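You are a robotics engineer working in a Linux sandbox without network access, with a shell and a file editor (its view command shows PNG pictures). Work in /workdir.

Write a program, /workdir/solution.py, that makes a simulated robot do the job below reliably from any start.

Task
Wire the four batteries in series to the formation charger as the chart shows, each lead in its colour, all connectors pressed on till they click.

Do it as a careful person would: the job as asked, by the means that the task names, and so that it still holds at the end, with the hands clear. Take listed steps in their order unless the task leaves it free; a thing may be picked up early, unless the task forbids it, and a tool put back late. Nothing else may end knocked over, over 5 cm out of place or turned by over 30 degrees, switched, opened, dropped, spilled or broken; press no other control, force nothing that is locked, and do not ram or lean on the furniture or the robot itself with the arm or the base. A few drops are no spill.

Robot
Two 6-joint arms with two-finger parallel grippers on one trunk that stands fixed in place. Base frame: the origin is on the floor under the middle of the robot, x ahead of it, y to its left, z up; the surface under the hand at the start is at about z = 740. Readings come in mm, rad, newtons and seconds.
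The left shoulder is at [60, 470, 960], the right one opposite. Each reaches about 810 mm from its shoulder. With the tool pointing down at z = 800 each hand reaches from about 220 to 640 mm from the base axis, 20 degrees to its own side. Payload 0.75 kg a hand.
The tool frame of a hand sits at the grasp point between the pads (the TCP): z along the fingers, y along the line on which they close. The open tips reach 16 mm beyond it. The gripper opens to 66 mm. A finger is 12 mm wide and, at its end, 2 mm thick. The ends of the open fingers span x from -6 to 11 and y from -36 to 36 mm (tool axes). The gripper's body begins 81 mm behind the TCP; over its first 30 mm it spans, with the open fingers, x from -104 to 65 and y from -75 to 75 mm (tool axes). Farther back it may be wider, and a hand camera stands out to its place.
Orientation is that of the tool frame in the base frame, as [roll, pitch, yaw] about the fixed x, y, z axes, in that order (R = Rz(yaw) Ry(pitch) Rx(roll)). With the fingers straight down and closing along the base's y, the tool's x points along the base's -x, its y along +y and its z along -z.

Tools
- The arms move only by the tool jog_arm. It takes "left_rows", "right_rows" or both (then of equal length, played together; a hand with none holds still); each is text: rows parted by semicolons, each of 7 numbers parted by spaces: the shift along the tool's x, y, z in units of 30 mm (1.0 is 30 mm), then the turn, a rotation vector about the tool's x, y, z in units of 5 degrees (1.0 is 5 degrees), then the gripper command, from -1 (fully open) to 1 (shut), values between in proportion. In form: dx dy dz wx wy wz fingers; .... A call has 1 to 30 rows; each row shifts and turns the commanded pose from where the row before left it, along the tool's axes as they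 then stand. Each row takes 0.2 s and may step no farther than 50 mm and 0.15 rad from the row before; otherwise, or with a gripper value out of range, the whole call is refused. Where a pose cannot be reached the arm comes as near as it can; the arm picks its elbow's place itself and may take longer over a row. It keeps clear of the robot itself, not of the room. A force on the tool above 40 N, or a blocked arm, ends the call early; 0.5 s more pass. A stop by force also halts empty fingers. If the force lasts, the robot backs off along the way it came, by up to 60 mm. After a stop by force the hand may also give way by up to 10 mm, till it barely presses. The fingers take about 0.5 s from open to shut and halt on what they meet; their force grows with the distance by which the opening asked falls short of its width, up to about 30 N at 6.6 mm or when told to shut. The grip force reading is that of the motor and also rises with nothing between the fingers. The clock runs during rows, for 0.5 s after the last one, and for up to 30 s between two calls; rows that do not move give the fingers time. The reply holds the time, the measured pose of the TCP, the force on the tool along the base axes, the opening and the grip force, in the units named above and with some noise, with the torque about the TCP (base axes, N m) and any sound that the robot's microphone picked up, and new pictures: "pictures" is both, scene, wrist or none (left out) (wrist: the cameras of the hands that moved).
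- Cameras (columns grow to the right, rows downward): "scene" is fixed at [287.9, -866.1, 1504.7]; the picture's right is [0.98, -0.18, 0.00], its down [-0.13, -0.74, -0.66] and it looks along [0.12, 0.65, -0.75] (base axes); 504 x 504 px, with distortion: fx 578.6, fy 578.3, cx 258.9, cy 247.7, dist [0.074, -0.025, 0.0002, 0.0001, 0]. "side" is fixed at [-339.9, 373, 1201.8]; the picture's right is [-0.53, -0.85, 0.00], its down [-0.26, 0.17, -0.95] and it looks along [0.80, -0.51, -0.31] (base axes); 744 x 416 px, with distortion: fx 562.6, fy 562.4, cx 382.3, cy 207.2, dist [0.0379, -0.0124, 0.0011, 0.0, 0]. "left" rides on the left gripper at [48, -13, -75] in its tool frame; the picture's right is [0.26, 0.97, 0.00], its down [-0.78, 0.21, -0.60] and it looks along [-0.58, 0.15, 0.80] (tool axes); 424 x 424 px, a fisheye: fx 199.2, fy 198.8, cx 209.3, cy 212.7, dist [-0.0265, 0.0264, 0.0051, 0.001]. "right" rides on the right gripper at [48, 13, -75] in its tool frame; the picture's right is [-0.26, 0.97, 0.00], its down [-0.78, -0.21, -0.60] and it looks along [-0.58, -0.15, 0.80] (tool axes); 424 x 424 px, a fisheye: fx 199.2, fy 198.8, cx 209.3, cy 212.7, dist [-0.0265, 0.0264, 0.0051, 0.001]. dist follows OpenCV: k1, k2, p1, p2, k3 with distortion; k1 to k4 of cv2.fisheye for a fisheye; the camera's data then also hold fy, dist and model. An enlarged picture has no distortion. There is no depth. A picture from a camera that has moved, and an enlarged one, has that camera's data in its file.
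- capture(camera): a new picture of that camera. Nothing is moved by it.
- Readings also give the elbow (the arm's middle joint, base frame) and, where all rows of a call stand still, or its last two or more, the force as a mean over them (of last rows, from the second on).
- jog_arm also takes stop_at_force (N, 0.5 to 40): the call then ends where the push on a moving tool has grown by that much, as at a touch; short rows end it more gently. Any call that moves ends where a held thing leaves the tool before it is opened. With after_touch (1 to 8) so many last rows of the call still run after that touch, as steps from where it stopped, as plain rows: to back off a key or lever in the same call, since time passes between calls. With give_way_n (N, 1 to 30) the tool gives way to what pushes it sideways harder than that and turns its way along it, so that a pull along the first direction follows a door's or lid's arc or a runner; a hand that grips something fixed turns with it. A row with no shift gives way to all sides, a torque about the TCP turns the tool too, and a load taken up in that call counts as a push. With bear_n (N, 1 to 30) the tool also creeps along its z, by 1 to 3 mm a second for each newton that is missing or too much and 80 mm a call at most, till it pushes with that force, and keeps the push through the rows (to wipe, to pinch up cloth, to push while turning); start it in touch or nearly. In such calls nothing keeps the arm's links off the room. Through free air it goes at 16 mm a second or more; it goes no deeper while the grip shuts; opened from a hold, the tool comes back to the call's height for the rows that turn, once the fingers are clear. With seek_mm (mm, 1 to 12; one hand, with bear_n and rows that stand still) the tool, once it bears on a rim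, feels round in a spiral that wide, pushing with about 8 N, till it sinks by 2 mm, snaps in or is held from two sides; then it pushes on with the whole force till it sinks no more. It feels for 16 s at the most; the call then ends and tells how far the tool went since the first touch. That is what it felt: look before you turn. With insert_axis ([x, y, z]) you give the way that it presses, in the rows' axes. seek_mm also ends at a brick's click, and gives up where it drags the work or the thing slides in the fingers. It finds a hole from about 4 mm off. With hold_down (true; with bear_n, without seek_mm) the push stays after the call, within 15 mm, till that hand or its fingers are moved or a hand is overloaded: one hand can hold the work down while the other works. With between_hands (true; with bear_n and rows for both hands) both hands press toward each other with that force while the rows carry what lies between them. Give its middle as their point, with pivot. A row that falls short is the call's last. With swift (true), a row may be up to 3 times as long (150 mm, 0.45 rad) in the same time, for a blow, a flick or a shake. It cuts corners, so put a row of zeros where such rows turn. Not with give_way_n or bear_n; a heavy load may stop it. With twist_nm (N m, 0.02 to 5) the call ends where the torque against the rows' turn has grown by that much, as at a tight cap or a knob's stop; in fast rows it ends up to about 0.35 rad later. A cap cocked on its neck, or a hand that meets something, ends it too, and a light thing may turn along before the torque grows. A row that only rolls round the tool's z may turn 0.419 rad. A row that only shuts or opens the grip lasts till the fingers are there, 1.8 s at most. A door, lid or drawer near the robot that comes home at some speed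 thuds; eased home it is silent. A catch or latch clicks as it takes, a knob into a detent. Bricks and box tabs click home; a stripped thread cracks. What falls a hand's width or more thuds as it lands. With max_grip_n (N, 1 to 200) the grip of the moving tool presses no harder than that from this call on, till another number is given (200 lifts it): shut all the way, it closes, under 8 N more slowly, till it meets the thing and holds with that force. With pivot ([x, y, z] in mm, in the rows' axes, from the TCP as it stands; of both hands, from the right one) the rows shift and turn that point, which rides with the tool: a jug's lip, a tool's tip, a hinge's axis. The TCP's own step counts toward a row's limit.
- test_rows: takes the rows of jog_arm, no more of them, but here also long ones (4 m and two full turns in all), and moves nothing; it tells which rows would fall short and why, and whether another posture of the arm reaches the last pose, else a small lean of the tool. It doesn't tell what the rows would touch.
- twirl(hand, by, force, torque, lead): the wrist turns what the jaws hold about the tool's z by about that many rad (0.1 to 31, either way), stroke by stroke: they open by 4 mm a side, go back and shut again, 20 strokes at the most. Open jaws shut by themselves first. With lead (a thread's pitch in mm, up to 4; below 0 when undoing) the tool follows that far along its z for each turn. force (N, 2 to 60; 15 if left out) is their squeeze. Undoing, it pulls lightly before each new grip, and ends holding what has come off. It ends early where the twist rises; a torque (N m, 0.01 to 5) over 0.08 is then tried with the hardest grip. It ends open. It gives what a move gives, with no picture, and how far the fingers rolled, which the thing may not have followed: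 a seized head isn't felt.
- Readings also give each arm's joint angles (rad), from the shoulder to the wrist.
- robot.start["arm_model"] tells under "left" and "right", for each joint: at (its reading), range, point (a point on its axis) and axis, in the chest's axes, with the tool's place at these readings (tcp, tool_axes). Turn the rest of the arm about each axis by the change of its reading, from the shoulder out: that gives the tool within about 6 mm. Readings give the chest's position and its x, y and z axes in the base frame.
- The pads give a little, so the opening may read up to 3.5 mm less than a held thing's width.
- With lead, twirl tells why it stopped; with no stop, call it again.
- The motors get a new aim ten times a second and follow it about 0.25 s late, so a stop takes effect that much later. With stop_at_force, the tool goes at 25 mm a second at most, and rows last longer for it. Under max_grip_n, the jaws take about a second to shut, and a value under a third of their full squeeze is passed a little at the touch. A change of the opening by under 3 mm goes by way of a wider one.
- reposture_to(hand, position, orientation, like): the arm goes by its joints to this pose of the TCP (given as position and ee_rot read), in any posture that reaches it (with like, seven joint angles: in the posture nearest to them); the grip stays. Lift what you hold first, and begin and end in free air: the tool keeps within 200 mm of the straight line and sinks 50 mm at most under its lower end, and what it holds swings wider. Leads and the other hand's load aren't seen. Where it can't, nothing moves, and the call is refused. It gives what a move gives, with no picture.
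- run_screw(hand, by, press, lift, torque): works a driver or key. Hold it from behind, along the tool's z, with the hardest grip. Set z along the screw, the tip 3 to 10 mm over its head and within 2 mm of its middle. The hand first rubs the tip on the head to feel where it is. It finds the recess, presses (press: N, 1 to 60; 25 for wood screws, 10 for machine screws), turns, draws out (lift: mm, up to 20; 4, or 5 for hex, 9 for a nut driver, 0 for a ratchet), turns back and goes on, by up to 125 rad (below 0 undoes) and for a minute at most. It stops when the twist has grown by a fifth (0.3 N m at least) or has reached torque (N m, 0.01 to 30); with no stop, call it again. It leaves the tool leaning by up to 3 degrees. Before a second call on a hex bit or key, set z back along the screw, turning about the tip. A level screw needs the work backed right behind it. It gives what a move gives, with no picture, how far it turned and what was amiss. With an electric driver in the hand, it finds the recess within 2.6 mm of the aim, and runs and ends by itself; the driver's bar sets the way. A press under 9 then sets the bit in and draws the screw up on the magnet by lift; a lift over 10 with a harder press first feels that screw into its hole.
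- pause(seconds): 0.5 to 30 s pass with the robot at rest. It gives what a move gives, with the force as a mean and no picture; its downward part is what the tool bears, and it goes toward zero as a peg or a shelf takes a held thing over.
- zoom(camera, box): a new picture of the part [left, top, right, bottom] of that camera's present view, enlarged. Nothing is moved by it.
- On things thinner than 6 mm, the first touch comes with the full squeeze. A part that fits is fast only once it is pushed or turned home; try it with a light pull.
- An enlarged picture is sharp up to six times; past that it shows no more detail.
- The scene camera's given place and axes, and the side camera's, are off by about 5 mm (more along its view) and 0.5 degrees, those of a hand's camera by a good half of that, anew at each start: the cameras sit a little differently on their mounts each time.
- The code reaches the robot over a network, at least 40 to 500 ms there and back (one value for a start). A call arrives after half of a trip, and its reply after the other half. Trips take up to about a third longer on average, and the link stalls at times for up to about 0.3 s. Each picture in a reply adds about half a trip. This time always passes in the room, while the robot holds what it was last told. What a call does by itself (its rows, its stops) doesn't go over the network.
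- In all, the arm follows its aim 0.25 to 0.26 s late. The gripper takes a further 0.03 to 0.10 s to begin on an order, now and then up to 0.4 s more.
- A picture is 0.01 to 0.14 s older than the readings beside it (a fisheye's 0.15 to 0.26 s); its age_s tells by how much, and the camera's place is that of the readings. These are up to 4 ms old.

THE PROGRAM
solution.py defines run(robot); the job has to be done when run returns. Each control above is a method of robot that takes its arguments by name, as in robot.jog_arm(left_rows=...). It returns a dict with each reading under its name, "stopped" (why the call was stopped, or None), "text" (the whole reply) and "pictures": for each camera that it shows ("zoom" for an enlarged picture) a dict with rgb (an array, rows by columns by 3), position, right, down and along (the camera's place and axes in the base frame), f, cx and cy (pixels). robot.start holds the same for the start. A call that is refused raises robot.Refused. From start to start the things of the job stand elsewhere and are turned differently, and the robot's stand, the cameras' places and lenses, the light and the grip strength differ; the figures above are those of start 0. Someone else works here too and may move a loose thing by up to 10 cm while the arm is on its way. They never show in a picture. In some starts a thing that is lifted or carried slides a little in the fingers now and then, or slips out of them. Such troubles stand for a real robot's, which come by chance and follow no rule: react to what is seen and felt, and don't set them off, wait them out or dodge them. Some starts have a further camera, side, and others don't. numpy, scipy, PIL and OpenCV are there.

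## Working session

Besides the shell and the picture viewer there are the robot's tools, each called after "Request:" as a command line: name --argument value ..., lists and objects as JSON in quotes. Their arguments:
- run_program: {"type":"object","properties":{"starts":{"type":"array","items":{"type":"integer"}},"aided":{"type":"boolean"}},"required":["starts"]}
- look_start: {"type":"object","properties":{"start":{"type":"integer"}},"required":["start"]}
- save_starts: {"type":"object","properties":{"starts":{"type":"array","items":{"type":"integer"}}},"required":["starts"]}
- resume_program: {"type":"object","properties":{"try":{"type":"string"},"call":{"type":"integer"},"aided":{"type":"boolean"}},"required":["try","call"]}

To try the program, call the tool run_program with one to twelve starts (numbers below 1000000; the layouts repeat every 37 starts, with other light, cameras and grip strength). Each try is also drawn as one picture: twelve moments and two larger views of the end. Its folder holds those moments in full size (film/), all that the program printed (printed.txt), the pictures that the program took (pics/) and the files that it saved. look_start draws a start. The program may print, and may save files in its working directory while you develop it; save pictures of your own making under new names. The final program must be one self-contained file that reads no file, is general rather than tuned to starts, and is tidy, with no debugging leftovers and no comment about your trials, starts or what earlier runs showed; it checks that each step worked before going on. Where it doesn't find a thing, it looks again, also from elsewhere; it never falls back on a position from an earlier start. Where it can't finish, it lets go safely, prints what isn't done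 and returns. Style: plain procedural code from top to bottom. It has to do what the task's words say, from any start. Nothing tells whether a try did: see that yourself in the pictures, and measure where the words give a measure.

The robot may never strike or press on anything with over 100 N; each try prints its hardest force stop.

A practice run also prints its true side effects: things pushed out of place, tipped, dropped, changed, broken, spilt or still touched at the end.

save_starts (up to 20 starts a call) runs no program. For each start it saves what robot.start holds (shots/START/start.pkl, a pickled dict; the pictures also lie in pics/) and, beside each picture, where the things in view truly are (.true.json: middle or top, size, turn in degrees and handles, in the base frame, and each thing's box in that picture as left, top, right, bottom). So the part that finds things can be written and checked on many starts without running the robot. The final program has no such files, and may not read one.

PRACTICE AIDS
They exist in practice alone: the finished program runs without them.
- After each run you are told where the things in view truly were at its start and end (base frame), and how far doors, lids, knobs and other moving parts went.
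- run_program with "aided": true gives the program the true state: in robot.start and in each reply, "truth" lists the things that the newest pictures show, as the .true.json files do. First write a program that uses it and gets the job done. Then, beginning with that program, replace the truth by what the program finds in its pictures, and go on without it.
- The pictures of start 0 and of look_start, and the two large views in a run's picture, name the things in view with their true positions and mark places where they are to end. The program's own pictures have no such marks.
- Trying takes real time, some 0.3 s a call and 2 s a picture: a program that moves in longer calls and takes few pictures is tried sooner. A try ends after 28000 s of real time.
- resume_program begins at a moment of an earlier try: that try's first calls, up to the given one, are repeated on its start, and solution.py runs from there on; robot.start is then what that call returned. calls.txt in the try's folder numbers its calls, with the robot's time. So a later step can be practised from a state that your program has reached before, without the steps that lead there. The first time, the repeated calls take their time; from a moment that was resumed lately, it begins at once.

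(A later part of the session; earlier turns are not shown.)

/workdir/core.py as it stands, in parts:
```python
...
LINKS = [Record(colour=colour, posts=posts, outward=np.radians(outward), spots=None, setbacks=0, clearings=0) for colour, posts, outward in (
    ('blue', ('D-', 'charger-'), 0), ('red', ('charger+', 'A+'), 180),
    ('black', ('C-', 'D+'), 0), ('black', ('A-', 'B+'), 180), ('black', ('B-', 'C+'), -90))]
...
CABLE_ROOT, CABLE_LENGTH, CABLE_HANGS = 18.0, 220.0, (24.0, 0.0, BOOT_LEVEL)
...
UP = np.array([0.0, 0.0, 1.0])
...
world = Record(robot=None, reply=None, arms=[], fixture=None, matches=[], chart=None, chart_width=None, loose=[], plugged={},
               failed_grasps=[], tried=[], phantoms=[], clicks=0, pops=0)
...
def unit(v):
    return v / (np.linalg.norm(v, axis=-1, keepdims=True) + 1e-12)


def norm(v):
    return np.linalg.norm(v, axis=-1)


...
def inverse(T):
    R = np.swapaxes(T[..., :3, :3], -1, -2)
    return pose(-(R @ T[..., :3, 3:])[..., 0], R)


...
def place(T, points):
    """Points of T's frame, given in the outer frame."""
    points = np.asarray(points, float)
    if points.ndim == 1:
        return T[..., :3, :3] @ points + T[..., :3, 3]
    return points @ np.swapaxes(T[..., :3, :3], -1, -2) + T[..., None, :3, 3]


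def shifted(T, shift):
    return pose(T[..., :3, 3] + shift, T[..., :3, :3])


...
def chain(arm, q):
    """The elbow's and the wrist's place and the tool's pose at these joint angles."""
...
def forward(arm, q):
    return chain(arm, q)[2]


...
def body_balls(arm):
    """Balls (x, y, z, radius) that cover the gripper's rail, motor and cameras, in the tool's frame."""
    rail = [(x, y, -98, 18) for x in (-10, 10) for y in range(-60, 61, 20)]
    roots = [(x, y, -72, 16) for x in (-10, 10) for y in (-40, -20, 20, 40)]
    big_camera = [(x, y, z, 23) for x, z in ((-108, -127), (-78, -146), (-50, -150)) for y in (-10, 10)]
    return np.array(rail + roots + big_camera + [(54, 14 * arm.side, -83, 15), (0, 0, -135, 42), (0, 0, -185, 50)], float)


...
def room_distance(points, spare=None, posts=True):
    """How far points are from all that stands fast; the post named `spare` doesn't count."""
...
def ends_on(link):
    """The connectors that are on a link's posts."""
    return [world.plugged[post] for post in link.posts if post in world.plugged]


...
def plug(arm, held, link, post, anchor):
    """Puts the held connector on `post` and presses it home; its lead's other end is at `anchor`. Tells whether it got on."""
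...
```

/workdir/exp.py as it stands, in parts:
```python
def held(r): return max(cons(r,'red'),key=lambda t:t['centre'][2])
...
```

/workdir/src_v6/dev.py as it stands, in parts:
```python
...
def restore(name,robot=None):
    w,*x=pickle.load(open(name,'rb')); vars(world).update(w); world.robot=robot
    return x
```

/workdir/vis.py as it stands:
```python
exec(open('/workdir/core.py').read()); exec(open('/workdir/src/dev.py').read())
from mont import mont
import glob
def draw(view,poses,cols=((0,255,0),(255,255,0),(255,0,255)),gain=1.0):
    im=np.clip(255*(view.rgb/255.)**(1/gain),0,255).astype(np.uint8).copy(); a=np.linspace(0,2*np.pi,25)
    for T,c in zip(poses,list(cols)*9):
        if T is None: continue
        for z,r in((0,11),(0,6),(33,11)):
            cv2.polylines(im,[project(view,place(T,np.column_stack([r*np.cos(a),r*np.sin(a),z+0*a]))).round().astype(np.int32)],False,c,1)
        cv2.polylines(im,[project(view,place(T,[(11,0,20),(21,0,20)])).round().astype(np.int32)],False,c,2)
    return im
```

View /workdir/view/a.png

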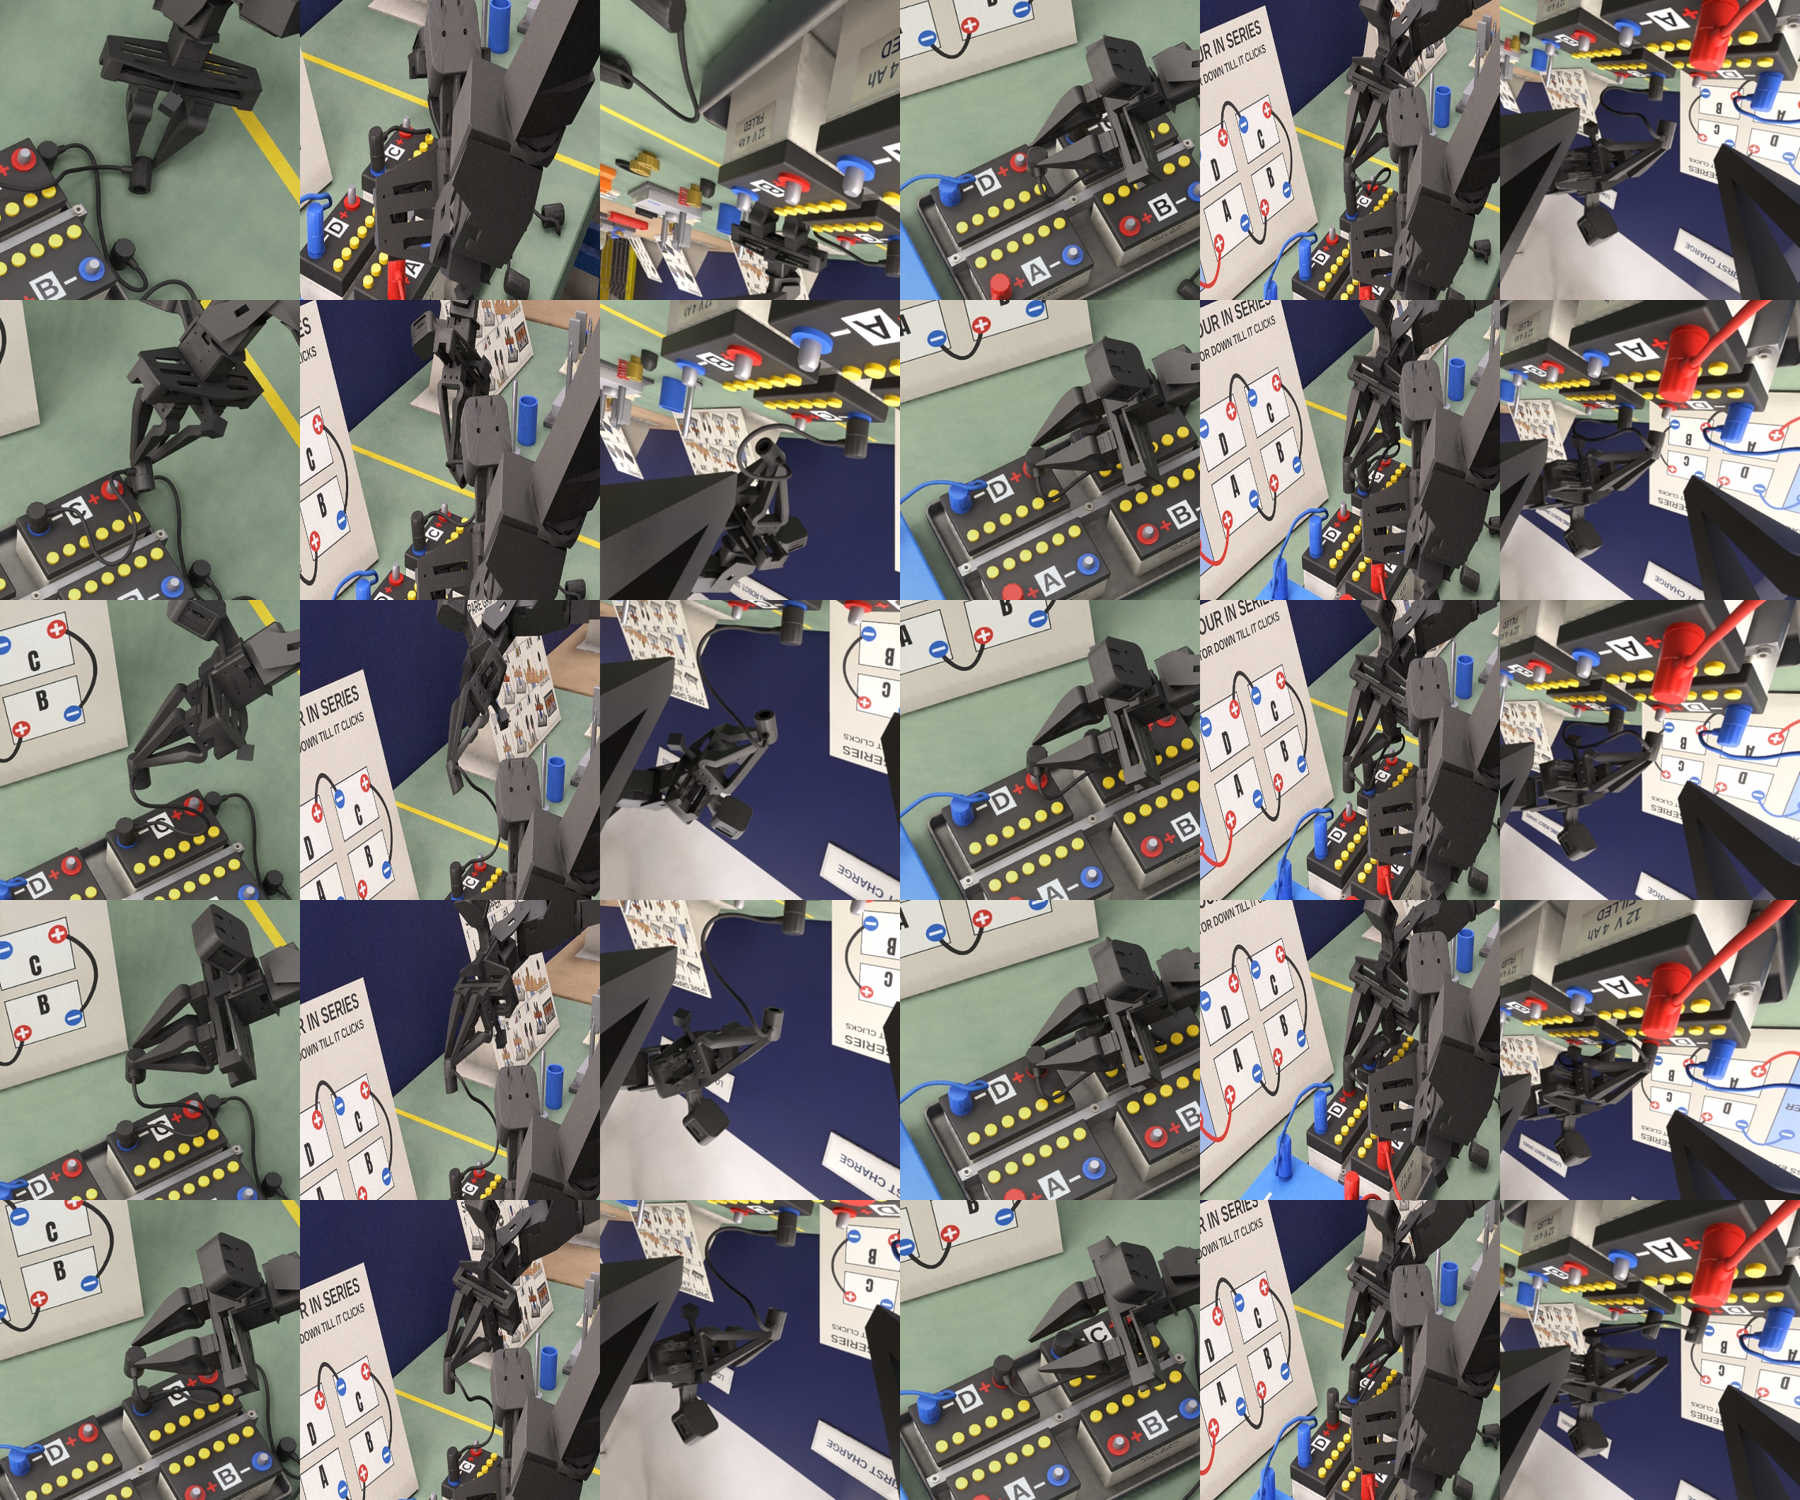

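```bash
cd /workdir; cat > t2.py <<'E'
import sys
exec(open('vis.py').read())
v,col,h,r,T=restore(sys.argv[1]); arm=[a for a in world.arms if a.name==v.arm.name][0]; post=sys.argv[2]
link=[l for l in LINKS if post in l.posts][0]; anchor=ends_on(link)[0].middle; held=r
loc=lambda p:place(inverse(world.fixture),p)
def follow(arm,path,*a,**k):
    for q in path[::6].tolist()+[path[-1]]:
        q=np.array(q); T=forward(arm,q); root=place(T@held,CABLE_HANGS); d=(anchor-root)@T[:3,:3]
        print(q.round(2),loc(root).round(),'dist',norm(d).round(),'anchor in tool',unit(d).round(2),'tool z',T[:3,2].round(2))
    return False
print('boot in tool',held[:3,0].round(2),'root in tool',place(held,CABLE_HANGS).round())
plug(arm,held,link,post,anchor)
E
python3 t2.py runs/028_start159/0415_hand.pkl D+
```

```text
boot in tool [0.01 1.   0.01] root in tool [14. 24.  1.]
[ 0.22  0.67  1.52  0.2   0.77 -0.71] [   4. -228.  786.] dist 209.0 anchor in tool [-0.89  0.45 -0.08] tool z [ 0.15  0.17 -0.97]
[ 0.22  0.67  1.52  0.2   0.77 -0.71] [   4. -228.  786.] dist 209.0 anchor in tool [-0.89  0.45 -0.08] tool z [ 0.15  0.17 -0.97]
[ 0.22  0.67  1.52  0.2   0.77 -0.71] [   4. -228.  786.] dist 209.0 anchor in tool [-0.89  0.45 -0.08] tool z [ 0.15  0.17 -0.97]
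[ 0.26  0.64  1.5   0.2   0.77 -0.71] [  11. -204.  809.] dist 179.0 anchor in tool [-0.91  0.41  0.03] tool z [ 0.19  0.19 -0.96]
[ 0.38  0.58  1.37  0.2   0.77 -0.71] [  33. -132.  879.] dist 105.0 anchor in tool [-0.71  0.34  0.62] tool z [ 0.33  0.28 -0.9 ]
[ 0.48  0.58  1.17  0.2   0.77 -0.71] [ 55. -60. 948.] dist 105.0 anchor in tool [0.34 0.27 0.9 ] tool z [ 0.45  0.39 -0.8 ]
[ 0.51  0.6   1.08  0.2   0.77 -0.71] [ 62. -36. 972.] dist 125.0 anchor in tool [0.59 0.25 0.76] tool z [ 0.49  0.43 -0.76]
[ 0.55  0.6   1.07  0.04  0.77 -0.8 ] [ 62. -36. 971.] dist 125.0 anchor in tool [0.47 0.43 0.77] tool z [ 0.53  0.36 -0.77]
[ 0.6   0.6   1.08 -0.15  0.77 -0.9 ] [ 62. -36. 972.] dist 125.0 anchor in tool [0.27 0.59 0.76] tool z [ 0.59  0.28 -0.76]
[ 0.65  0.64  1.1  -0.34  0.77 -1.01] [ 62. -41. 945.] dist 98.0 anchor in tool [-0.03  0.63  0.78] tool z [ 0.61  0.18 -0.77]
[ 0.69  0.68  1.13 -0.52  0.77 -1.12] [ 62. -46. 918.] dist 72.0 anchor in tool [-0.36  0.53  0.76] tool z [ 0.64  0.08 -0.76]
[ 0.74  0.74  1.16 -0.71  0.77 -1.22] [ 62. -41. 897.] dist 51.0 anchor in tool [-0.55  0.42  0.72] tool z [ 0.69  0.01 -0.73]
[ 0.8   0.79  1.14 -0.89  0.77 -1.33] [ 62. -18. 890.] dist 46.0 anchor in tool [-0.44  0.65  0.62] tool z [ 0.75 -0.01 -0.66]
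[ 0.85  0.86  1.13 -1.08  0.76 -1.44] [ 62.   4. 882.] dist 54.0 anchor in tool [-0.39  0.83  0.39] tool z [ 0.81 -0.01 -0.59]
[ 0.86  0.88  1.14 -1.19  0.76 -1.5 ] [ 62.  12. 879.] dist 58.0 anchor in tool [-0.47  0.83  0.31] tool z [ 0.84 -0.01 -0.54]
[ 0.86  0.88  1.14 -1.19  0.76 -1.5 ] [ 62.  12. 879.] dist 58.0 anchor in tool [-0.47  0.83  0.31] tool z [ 0.84 -0.01 -0.54]
[ 0.86  0.88  1.14 -1.19  0.76 -1.5 ] [ 62.  12. 879.] dist 58.0 anchor in tool [-0.47  0.83  0.31] tool z [ 0.84 -0.01 -0.54]
[ 0.86  0.88  1.14 -1.19  0.76 -1.5 ] [ 62.  12. 879.] dist 58.0 anchor in tool [-0.47  0.83  0.31] tool z [ 0.84 -0.01 -0.54]
```

```bash
cd /workdir; cat > t3.py <<'E'
import sys
exec(open('vis.py').read())
def show(pk,name,q,dz):
    restore(pk); arm=[a for a in world.arms if a.name==name][0]; T=shifted(forward(arm,np.array(q)),dz*UP); B=body_balls(arm); P=place(T,B[:,:3]); g=room_distance(P)-B[:,3]
    loc=lambda p:place(inverse(world.fixture),p)
    print(pk,'tcp',loc(T[:3,3]).round(),'z',T[:3,2].round(2),'x',T[:3,0].round(2))
    for k in np.argsort(g)[:4]: print('   ',B[k],loc(P[k]).round(),g[k].round(1))
    e,w,_=chain(arm,np.array(q)); print('    wrist',loc(w).round(),'elbow',loc(e).round())
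show('runs/028_start159/0415_hand.pkl','right',[0.86,0.88,1.13,-1.21,0.77,-1.49],-12)
show('runs/028_start159/0415_hand.pkl','right',[0.89,0.89,1.15,-1.34,0.79,-1.37],0)
show('runs/028_start167/0175_hand.pkl','left',[1.15,1.02,0.9,-1.3,0.94,-1.44],-4)
show('runs/028_start167/0175_hand.pkl','left',[1.12,1.01,0.79,-1.04,0.97,-1.69],-11)
show('runs/028_start167/0175_hand.pkl','left',[1.15,1.01,0.86,-1.24,0.96,-1.5],-15)
E
python3 t3.py; grep -h "resume" runs/028_start*/log.txt | cut -c1-100; sed -n 1,12p runs/028_start159/calls.txt >/dev/null
```

```text
runs/028_start159/0415_hand.pkl tcp [ 59.  35. 860.] z [ 0.85 -0.01 -0.53] x [ 0.53 -0.01  0.85]
    [-108.  -10. -127.   23.] [-106.   48.  835.] 0.6
    [-108.   10. -127.   23.] [-106.   28.  835.] 0.9
    [ -78.   10. -146.   23.] [-106.   28.  871.] 25.0
    [ -78.  -10. -146.   23.] [-106.   48.  871.] 25.3
    wrist [-111.   37.  977.] elbow [-288. -168. 1105.]
runs/028_start159/0415_hand.pkl tcp [ 52.  45. 874.] z [ 0.89 -0.   -0.46] x [ 0.46 -0.    0.89]
    [-108.  -10. -127.   23.] [-110.   56.  837.] 5.5
    [-108.   10. -127.   23.] [-110.   36.  837.] 5.6
    [ -78.   10. -146.   23.] [-113.   36.  873.] 31.1
    [-10. -60. -98.  18.] [-39. 105. 911.] 31.6
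    wrist [-125.   46.  967.] elbow [-294. -161. 1102.]
runs/028_start167/0175_hand.pkl tcp [ 49. 126. 878.] z [ 0.91 -0.12 -0.4 ] x [ 0.4  -0.06  0.91]
    [-108.   10. -127.   23.] [-111.  137.  831.] 4.1
    [-108.  -10. -127.   23.] [-108.  157.  831.] 8.0
    [ -78.  -10. -146.   23.] [-113.  157.  866.] 27.9
    [ -78.   10. -146.   23.] [-116.  138.  866.] 28.2
    wrist [-132.  149.  963.] elbow [-248.  406. 1066.]
runs/028_start167/0175_hand.pkl tcp [ 55. 129. 883.] z [ 0.84 -0.1  -0.54] x [ 0.53 -0.07  0.84]
    [-108.   10. -127.   23.] [-110.  139.  859.] 19.4
    [-108.  -10. -127.   23.] [-108.  159.  860.] 20.6
    [ -78.   10. -146.   23.] [-110.  138.  895.] 45.1
    [ -78.  -10. -146.   23.] [-108.  158.  895.] 49.9
    wrist [-113.  148. 1001.] elbow [-241.  410. 1069.]
runs/028_start167/0175_hand.pkl tcp [ 49. 124. 881.] z [ 0.9  -0.11 -0.42] x [ 0.42 -0.05  0.91]
    [-108.   10. -127.   23.] [-112.  133.  837.] 6.7
    [-108.  -10. -127.   23.] [-109.  153.  837.] 9.3
    [ -78.   10. -146.   23.] [-116.  134.  872.] 33.1
    [ -78.  -10. -146.   23.] [-114.  154.  872.] 34.5
    wrist [-130.  146.  980.] elbow [-249.  407. 1069.]
[1091s #465] resume lead [ 16.  25. -76. -19.  22.   8.] q [0.18 0.02 2.   0.17 1.01 2.54] 
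[743s #292] resume lead [ -0. -20.  49.  -2. -25.  -6.] q [0.43 1.11 0.43 0.36 1.61 2.38] 
[1294s #566] resume lead [ -1. -25.  52. -15. -24.   0.] q [ 0.61  1.02  0.46 -0.17  1.58 -1.82] 
[1072s #430] resume lead [ -0. -13.  48. -14. -24.  21.] q [ 0.33  1.14  0.48 -0.59  1.74  0.29] 
[1023s #423] resume lead [ 1. 41. 11. -5. -9. 83.] q [ 0.85  0.89  1.14 -1.18  0.76 -1.43] 
[1027s #426] resume lead [-6.  6. 11. -8. -8. 64.] q [ 0.85  0.89  1.14 -1.19  0.76 -1.43] 
[1034s #431] resume lead [-0. 32.  2. -3. -3. 66.] q [ 0.84  0.89  1.15 -1.17  0.75 -1.42] 
[580s #242] resume lead [-53.  27.   4.   9.  -9. -69.] q [ 1.08  0.75  1.95 -1.12  1.16  2.84] 
[308s #132] resume lead [ -3. -26.  61.  -5. -37.   6.] q [ 0.88  0.9   0.59 -0.21  1.26 -2.61] 
[788s #336] resume lead [  5. -33.  68. -18. -36.   4.] q [0.15 0.99 0.53 0.17 1.71 1.26] 
[1189s #487] resume lead [ -3.  19. -78.  -8.  22. -30.] q [ 0.39  1.07  0.67 -0.53  1.85 -2.82] 
[434s #186] resume lead [ -1.  29.  17.  -2.   5. -61.] q [ 1.14  0.96  1.02 -1.37  0.83 -1.4 ] 
[439s #190] resume lead [ 1. 18. -1. -1. -4. 84.] q [ 1.15  1.03  0.89 -1.31  0.94 -1.51] 
[461s #203] resume lead [-22.   4.  22.   3.   3. -85.] q [ 1.14  0.96  1.02 -1.37  0.83 -1.38] 
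[1653s #707] resume lead [ 12.   5. -67.  63.  30. -57.] q [ 1.02 -0.15  2.57 -1.22  0.79 -1.  ] 
[1269s #537] resume lead [ -1. -24.  12. -73. -21.  65.] q [ 0.47  0.12  2.59  2.18  0.38 -2.34] 
[1581s #711] resume lead [  7. -38.  68. -16. -38.  10.] q [ 0.44  1.    0.51 -0.2   1.64 -1.7 ] 
[356s #147] resume lead [ 73. -22.  12.  20. -10.  29.] q [ 0.37  1.21  0.45 -0.05  1.54 -1.97] 
```

```bash
cd /workdir && wc -l src/*.py && cat src/a_base.py
```

```text
   376 src/a_base.py
   129 src/b_air.py
   147 src/b_cal.py
   408 src/c_see.py
   269 src/d_plan.py
    27 src/dev.py
   266 src/e_act.py
   150 src/exp.py
   173 src/f_job.py
   136 src/hooks.py
    19 src/x1.py
   151 src/x2.py
    39 src/x3.py
    36 src/z_run.py
  2326 total
"""Wires four batteries in series to the formation charger.

Each arm first calibrates itself on the batteries' yellow vent caps. Then the program looks for the
connectors, picks them up one by one, presses each on its post till it clicks and checks the result.
Lengths are in mm and angles in rad; a pose is a 4 x 4 matrix.
"""
from types import SimpleNamespace as Record

import cv2
import numpy as np
from scipy.optimize import least_squares
from scipy.spatial import cKDTree
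from scipy.spatial.transform import Rotation

TABLE = 740.0

# The battery tray and the charger, in their own frame: its origin is on the floor under the tray's middle.
CAPS = np.array([(x, side * (31.3 + 19.5 * k), 829.2) for x in (-23, 23) for side in (-1, 1) for k in range(6)])
POSTS = {'A+': (-62, 124), 'A-': (-62, 36), 'B+': (-62, -36), 'B-': (-62, -124), 'C+': (62, -124),
         'C-': (62, -36), 'D+': (62, 36), 'D-': (62, 124), 'charger+': (-62, 220), 'charger-': (62, 220)}
POST_TOP, POST_FOOT, SEAT = 843.0, 828.5, 830.0
LINKS = [Record(colour=colour, posts=posts, outward=np.radians(outward), spots=None, setbacks=0, clearings=0) for colour, posts, outward in (
    ('blue', ('D-', 'charger-'), 0), ('red', ('charger+', 'A+'), 180),
    ('black', ('C-', 'D+'), 0), ('black', ('A-', 'B+'), 180), ('black', ('B-', 'C+'), -90))]
LOOKOUTS = {'right': [(-110, -170), (0, -200), (120, -170), (170, -340), (20, -370), (-120, -340)],
            'left': [(-115, 250), (-110, 410), (0, 335), (90, 420), (120, 250)],
            'strips': [(-120, -30), (-120, 130), (140, 130), (140, -30)]}
BLOCKS = [((-97, -162, TABLE), (97, 162, 777)), ((-84, -136, TABLE), (84, 136, 826)),
          ((-30, -150, TABLE), (30, 150, 831)), ((-98, 186, TABLE), (98, 314, 827))]
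BENCH = (-188, -470), (420, 485)
NEIGHBOURS = [((-200, -900, 0), (500, -474, 775)), ((70, -900, 0), (500, -520, 870)), ((240, -1100, 0), (500, -595, 1010)),
              ((-200, 540, 0), (500, 900, 770)), ((-200, 600, 0), (500, 1000, 900))]

# A connector, in its own frame: z runs from the mouth to the top, x along the boot that holds the cable.
RADIUS, HEIGHT, BOOT_LEVEL, BOOT_RADIUS, BOOT_END = 11.0, 33.0, 20.0, 3.6, 21.0
CABLE_ROOT, CABLE_LENGTH, CABLE_HANGS = 18.0, 220.0, (24.0, 0.0, BOOT_LEVEL)
COLOURS = ('black', 'red', 'blue')
MOST_SETBACKS, PIVOT_COST = 4, 1.2

# The arms
JOINT_LOW = np.array([-2.95, -1.70, 0.42, -2.95, 0.25, -2.95])
JOINT_HIGH = np.array([2.95, 1.21, 2.90, 2.95, 2.10, 2.95])
UPPER_ARM, FOREARM, HAND = np.array([60.0, 0.0, 300.0]), 300.0, 199.7
JOINT_SAG = np.array([0.0, 4.0, 2.5, 11.0, 5.0, 0.0]) / 1e5
JOINT_PLAY = np.array([0.002, 0.013, 0.007, 0.0015, 0.0022, 0.0022])
JOINT_STIFFNESS = np.array([76e3, 275e3, 300e3, 50e3, 115e3, 30e3])
DOWN = np.diag([-1.0, 1.0, -1.0])
UP = np.array([0.0, 0.0, 1.0])
FULL_OPENING, PICK_OPENING = 66.0, 31.0
PINCH, TOP_PINCH = np.array([2.9, 0.0, 12.7]), 30.2
HEADINGS = np.radians(np.arange(0, 360, 7.5))
FINGER_DEPTHS = [0, 4, 9, 15, 22, 32, 43, 55, 68, 80]

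world = Record(robot=None, reply=None, arms=[], fixture=None, matches=[], chart=None, chart_width=None, loose=[], plugged={},
               failed_grasps=[], tried=[], phantoms=[], clicks=0, pops=0)


# ---------------------------------------------------------------- geometry

def unit(v):
    return v / (np.linalg.norm(v, axis=-1, keepdims=True) + 1e-12)


def norm(v):
    return np.linalg.norm(v, axis=-1)


def turn(axis, angle):
    """Rotation matrices about the x, y or z axis (0, 1, 2)."""
    angle = np.asarray(angle, float)
    i, j = (axis + 1) % 3, (axis + 2) % 3
    R = np.zeros(angle.shape + (3, 3))
    R[..., axis, axis] = 1
    R[..., i, i] = R[..., j, j] = np.cos(angle)
    R[..., j, i] = np.sin(angle)
    R[..., i, j] = -np.sin(angle)
    return R


def pose(p=(0, 0, 0), R=np.eye(3)):
    p, R = np.asarray(p, float), np.asarray(R, float)
    T = np.zeros(np.broadcast_shapes(p.shape[:-1], R.shape[:-2]) + (4, 4))
    T[..., :3, :3], T[..., :3, 3], T[..., 3, 3] = R, p, 1
    return T


def inverse(T):
    R = np.swapaxes(T[..., :3, :3], -1, -2)
    return pose(-(R @ T[..., :3, 3:])[..., 0], R)


def nudge(x):
    """The pose that a shift and a rotation vector make."""
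    return pose(x[:3], Rotation.from_rotvec(x[3:6]).as_matrix())


def place(T, points):
    """Points of T's frame, given in the outer frame."""
    points = np.asarray(points, float)
    if points.ndim == 1:
        return T[..., :3, :3] @ points + T[..., :3, 3]
    return points @ np.swapaxes(T[..., :3, :3], -1, -2) + T[..., None, :3, 3]


def shifted(T, shift):
    return pose(T[..., :3, 3] + shift, T[..., :3, :3])


def shifted_to(points, z):
    return np.concatenate([points[..., :2], np.full(points.shape[:-1] + (1,), float(z))], -1)


def combinations(*values):
    return [v.ravel() for v in np.meshgrid(*values, indexing='ij')]


# ---------------------------------------------------------------- kinematics

def chain(arm, q):
    """The elbow's and the wrist's place and the tool's pose at these joint angles."""
    upper = turn(2, arm.side * q[..., 0]) @ turn(1, q[..., 1])
    fore = upper @ turn(1, q[..., 2])
    R = fore @ turn(2, arm.side * q[..., 3]) @ turn(1, q[..., 4]) @ turn(2, arm.side * q[..., 5])
    elbow = arm.shoulder + upper @ UPPER_ARM
    wrist = elbow + FOREARM * fore[..., 2]
    return elbow, wrist, pose(wrist + HAND * R[..., 2], R)


def forward(arm, q):
    return chain(arm, q)[2]


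def solve(arm, T):
    """Joint angles for a tool pose; NaN where it is out of reach."""
    w = T[..., :3, 3] - HAND * T[..., :3, 2] - arm.shoulder
    upper, bend = norm(UPPER_ARM), np.arctan2(UPPER_ARM[0], UPPER_ARM[2])
    azimuth = np.arctan2(w[..., 1], w[..., 0])
    cosine = (norm(w) ** 2 - upper ** 2 - FOREARM ** 2) / (2 * upper * FOREARM)
    elbow = np.arccos(np.where(abs(cosine) <= 1, cosine, np.nan))
    lift = np.arctan2(norm(w[..., :2]), w[..., 2]) - np.arctan2(FOREARM * np.sin(elbow), upper + FOREARM * np.cos(elbow))
    M = np.swapaxes(turn(2, azimuth) @ turn(1, lift + elbow), -1, -2) @ T[..., :3, :3]
    return np.stack([arm.side * azimuth, lift - bend, elbow + bend, arm.side * np.arctan2(M[..., 1, 2], M[..., 0, 2]),
                     np.arccos(np.clip(M[..., 2, 2], -1, 1)), arm.side * np.arctan2(M[..., 2, 1], -M[..., 2, 0])], -1)


def slack(arm, q):
    """How far the joints are from their limits; negative where a pose can't be taken."""
    read = q - arm.offset
    return np.nan_to_num(np.minimum(read - JOINT_LOW, JOINT_HIGH - read).min(-1), nan=-1.0)


def jacobian(arm, q):
    T, moved = forward(arm, q), forward(arm, q + 1e-5 * np.eye(6))
    spin = Rotation.from_matrix(moved[:, :3, :3] @ T[:3, :3].T).as_rotvec()
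    return np.hstack([moved[:, :3, 3] - T[:3, 3], spin]).T / 1e-5


def sag(arm, q):
    """How far the motors' aim has to lead for the hand's weight."""
    height = place(forward(arm, q + 1e-4 * np.eye(7, 6)), (0, 0, -130))[:, 2]
    return JOINT_SAG * (height[:6] - height[6]) / 1e-4


def new_arm(name, start):
    side = -1 if name == 'left' else 1
    right, along = unit(np.array([-0.256 * side, 0.9667, 0])), unit(np.array([-0.5768, -0.1527 * side, 0.8025]))
    down = unit(np.cross(along, right))
    mount = pose((48.2, 12.7 * side, -75), np.column_stack([np.cross(down, along), down, along]))
    shoulder = np.add(start['chest position'], start['arm_model'][name]['point'][1]).round()
    return Record(name=name, side=side, shoulder=shoulder, mount=mount, mount_error=np.zeros(6), offset=np.zeros(6),
                  read=None, aim=None, way=np.zeros(6), lead=np.zeros(6), play=JOINT_PLAY.copy(), opening=FULL_OPENING,
                  optics=None, parked=False, table_colour=np.array([157.0, 175.0, 152.0]))


def joints(arm):
    """The true joint angles."""
    return arm.read + arm.offset


def tool(arm):
    return forward(arm, joints(arm))


# ---------------------------------------------------------------- motion

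def note(reply):
    """Takes in the readings of a reply."""
    world.reply = reply
    world.clicks += 'snap' in str(reply.get('heard'))
    world.pops += 'pop' in str(reply.get('heard'))
    for arm in world.arms:
        R = Rotation.from_euler('xyz', reply[arm.name + '_ee_rot']).as_matrix()
        given = np.delete(reply[arm.name + '_joint angles'], 2)
        q = solve(arm, pose(reply[arm.name + '_position'], R))
        arm.read = q if np.all(abs(q - given) < 0.03) else given
    return reply


def resume(arm):
    """Sets the commanded pose anew, to where the arm stands."""
    reply = world.reply
    arm.aim, arm.way, arm.lead = arm.read, np.zeros(6), np.zeros(6)
    try:
        note(world.robot.reposture_to(hand=arm.name, position=reply[arm.name + '_position'], orientation=reply[arm.name + '_ee_rot'],
                                      like=reply[arm.name + '_joint angles']))
    except world.robot.Refused:
        arm.aim = arm.read + sag(arm, arm.read)


def send(arm, aims, rest=1):
    """Jogs through these motor aims, one a row; tells whether all rows ran."""
    fingers, arm.parked = f'{1 - 2 * arm.opening / FULL_OPENING:.3f}', False
    rows = []
    for aim in aims:
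        step = inverse(forward(arm, arm.aim)) @ forward(arm, aim)
        spin = Rotation.from_matrix(step[:3, :3]).as_rotvec()
        parts = int(max(norm(step[:3, 3]) / 48, norm(spin) / 0.145)) + 1
        for part in range(parts):
            shift = Rotation.from_rotvec(-spin * part / parts).apply(step[:3, 3]) / parts
            rows.append(' '.join(f'{v:.5f}' for v in [*shift / 30, *np.degrees(spin / parts) / 5]) + ' ' + fingers)
        arm.aim = aim
    rows += ['0 0 0 0 0 0 ' + fingers] * rest
    for first in range(0, len(rows), 30):
        if note(world.robot.jog_arm(**{arm.name + '_rows': ';'.join(rows[first:first + 30])}))['stopped']:
            arm.aim, arm.way, arm.lead = arm.read, np.zeros(6), np.zeros(6)
            return False
    return True


def follow(arm, path, speed=35.0, rest=1, force=None):
    """Moves along a path of true joint angles at `speed` mm a row, with the aim ahead by the joints' sag and friction.

    A move in touch with something gives the `force` to bear down with; a move in free air teaches how far ahead to aim.
    """
    if not np.isfinite(path).all():
        return False
    path, way = np.vstack([joints(arm), path]), arm.way
    T = forward(arm, path)
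    spin = Rotation.from_matrix(np.swapaxes(T[:-1, :3, :3], 1, 2) @ T[1:, :3, :3]).magnitude()
    length = np.maximum(np.maximum(norm(np.diff(T[:, :3, 3], axis=0)) / speed, spin / 0.13), abs(np.diff(path, axis=0)).max(1) / 0.15)
    length = np.concatenate([[0], np.cumsum(length + 1e-9)])
    marks = np.linspace(0, length[-1], int(length[-1]) + 2)
    path = np.column_stack([np.interp(marks, length, column) for column in path.T])
    push = -jacobian(arm, path[-1])[2] * force / JOINT_STIFFNESS if force else 0
    aims = []
    for step, q in zip(np.diff(path, axis=0), path[1:]):
        arm.way = np.where(abs(step) > 0.0003, np.sign(step), arm.way)
        aims.append(q - arm.offset + sag(arm, q) + arm.lead + arm.way * arm.play + push)
    if not send(arm, aims, rest):
        return False
    if force is None:
        if abs(path[-1] - path[0]).max() < 0.1:
            change = 0.3 * (arm.way * way < 0) * arm.way * np.clip(path[-1] - joints(arm), -0.01, 0.01)
            arm.play = np.clip(arm.play + change, 0.3 * JOINT_PLAY, 2.5 * JOINT_PLAY)
        arm.lead = arm.aim - arm.read - sag(arm, joints(arm)) - arm.way * arm.play
        if abs(arm.lead).max() > 0.06:
            resume(arm)
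    return True


def straight(arm, goal):
    """The joint path on which the tool goes straight to the pose `goal`."""
    start = tool(arm)
    spin = Rotation.from_matrix(start[:3, :3].T @ goal[:3, :3]).as_rotvec()
    part = np.linspace(0, 1, int(max(norm(goal[:3, 3] - start[:3, 3]) / 8, norm(spin) / 0.05)) + 2)[1:, None]
    return solve(arm, pose(start[:3, 3] + part * (goal[:3, 3] - start[:3, 3]), start[:3, :3] @ Rotation.from_rotvec(part * spin).as_matrix()))


def glide(arm, goal, speed=12.0, rest=1, force=None):
    path = straight(arm, goal)
    if slack(arm, path).min() < -0.09 or abs(np.diff(np.vstack([joints(arm), path]), axis=0)).max() > 0.5:
        return False
    return follow(arm, path, speed, rest, force)


def creep(arm, goal, point, force=None):
    """A fine step to `goal`, exact for a point of the tool; the wrist spares the stickier joints a change of direction."""
    q, now, weight = joints(arm), tool(arm), np.array([1, 1, 0.6, 40, 40, 40])
    J = jacobian(arm, q)
    J[:3] += np.cross(J[3:].T, now[:3, :3] @ point).T
    error = weight * np.append(place(goal, point) - place(now, point), Rotation.from_matrix(goal[:3, :3] @ now[:3, :3].T).as_rotvec())
    J = weight[:, None] * J
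    steps = [np.linalg.solve((J * free).T @ (J * free) + 30 * np.eye(6), (J * free).T @ error)
             for free in np.column_stack(combinations([1, 0], [1, 0], [1, 0], [1], [1], [1]))]
    costs = [norm(J @ step - error) + 0.35 * norm(J[:3] * arm.play * (step * arm.way < -0.0003)).sum() for step in steps]
    return follow(arm, [q + steps[np.argmin(costs)]], 4.0, 1, force)


def felt(arm):
    return np.array(world.reply[arm.name + '_ft_force'])


def settle(arm, goal, point, tolerance):
    """Corrects what the friction has left of the way to `goal`, unless something resists; tells how far off a point of the tool still is."""
    before = felt(arm)
    for tries in range(9):
        error = norm((place(tool(arm), point) - place(goal, point)) * (1, 1, 0.5))
        resisted = tries > 1 and norm(felt(arm) - before) > 15 and norm(felt(arm)) > 20
        if error < tolerance + 0.3 * max(tries - 2, 0) or tries == 8 or resisted or not creep(arm, goal, point):
            return error


def grip(arm, opening, rest=2):
    arm.opening = opening
    send(arm, [], rest)
    return world.reply[arm.name + '_width']


# ---------------------------------------------------------------- cameras

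def picture_of(arm, picture):
    """A picture of the hand's camera, with the joint angles and the opening at which it was taken."""
    axes = Rotation.from_matrix(np.column_stack([picture[k] for k in ('right', 'down', 'along')])).as_matrix()
    view = Record(arm=arm, rgb=np.asarray(picture['rgb']), read=arm.read, width=world.reply[arm.name + '_width'],
                  lens=inverse(forward(arm, arm.read) @ arm.mount) @ pose(picture['position'], axes),
                  focal=np.array([picture['f'], picture.get('fy', picture['f'])]), middle=np.array([picture['cx'], picture['cy']]) - 0.5,
                  fisheye=np.array(picture['dist']) if picture.get('model') == 'fisheye' else None)
    aim_view(view)
    return view


def aim_view(view):
    view.tool = forward(view.arm, view.read + view.arm.offset)
    view.pose = view.tool @ view.arm.mount @ nudge(view.arm.mount_error) @ view.lens


def capture(arm):
    view = picture_of(arm, world.robot.capture(camera=arm.name)['pictures'][arm.name])
    arm.optics = view
    return view


def close_up(arm, target, radius):
    """An enlarged picture of the ball of this radius round `target`."""
    local = place(inverse(tool(arm) @ arm.mount @ nudge(arm.mount_error)), target)
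    size = np.array(arm.optics.rgb.shape[1::-1])
    half = np.clip(arm.optics.focal[0] * radius / norm(local), 36, 120)
    middle = np.clip(pixels(arm.optics, local), half, size - half)
    box = [int(v) for v in (*(middle - half), *(middle + half))]
    return classify(picture_of(arm, world.robot.zoom(camera=arm.name, box=box)['pictures']['zoom']))


def bent(view, angle):
    k, square = view.fisheye, angle * angle
    return angle * (1 + square * (k[0] + square * (k[1] + square * (k[2] + square * k[3]))))


def pixels(view, local):
    """Where points given in the camera's axes lie in the picture."""
    if view.fisheye is None:
        return local[..., :2] / np.maximum(local[..., 2:], 1e-3) * view.focal + view.middle
    radius = norm(local[..., :2]) + 1e-9
    return local[..., :2] * (bent(view, np.arctan2(radius, local[..., 2])) / radius)[..., None] * view.focal + view.middle


def project(view, points):
    return pixels(view, (points - view.pose[:3, 3]) @ view.pose[:3, :3])


def rays(view, uv):
    """The directions, in the base frame, in which these pixels look."""
    xy = (np.asarray(uv, float) - view.middle) / view.focal
    if view.fisheye is None:
        local = unit(np.concatenate([xy, np.ones_like(xy[..., :1])], -1))
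    else:
        angles = np.linspace(0, 1.6, 400)
        angle = np.interp(norm(xy), bent(view, angles), angles)[..., None]
        local = np.concatenate([unit(xy) * np.sin(angle), np.cos(angle)], -1)
    return local @ view.pose[:3, :3].T


def on_level(view, uv, z):
    direction = rays(view, uv)
    return view.pose[:3, 3] + direction * ((z - view.pose[2, 3]) / np.minimum(direction[..., 2], -1e-3))[..., None]
```

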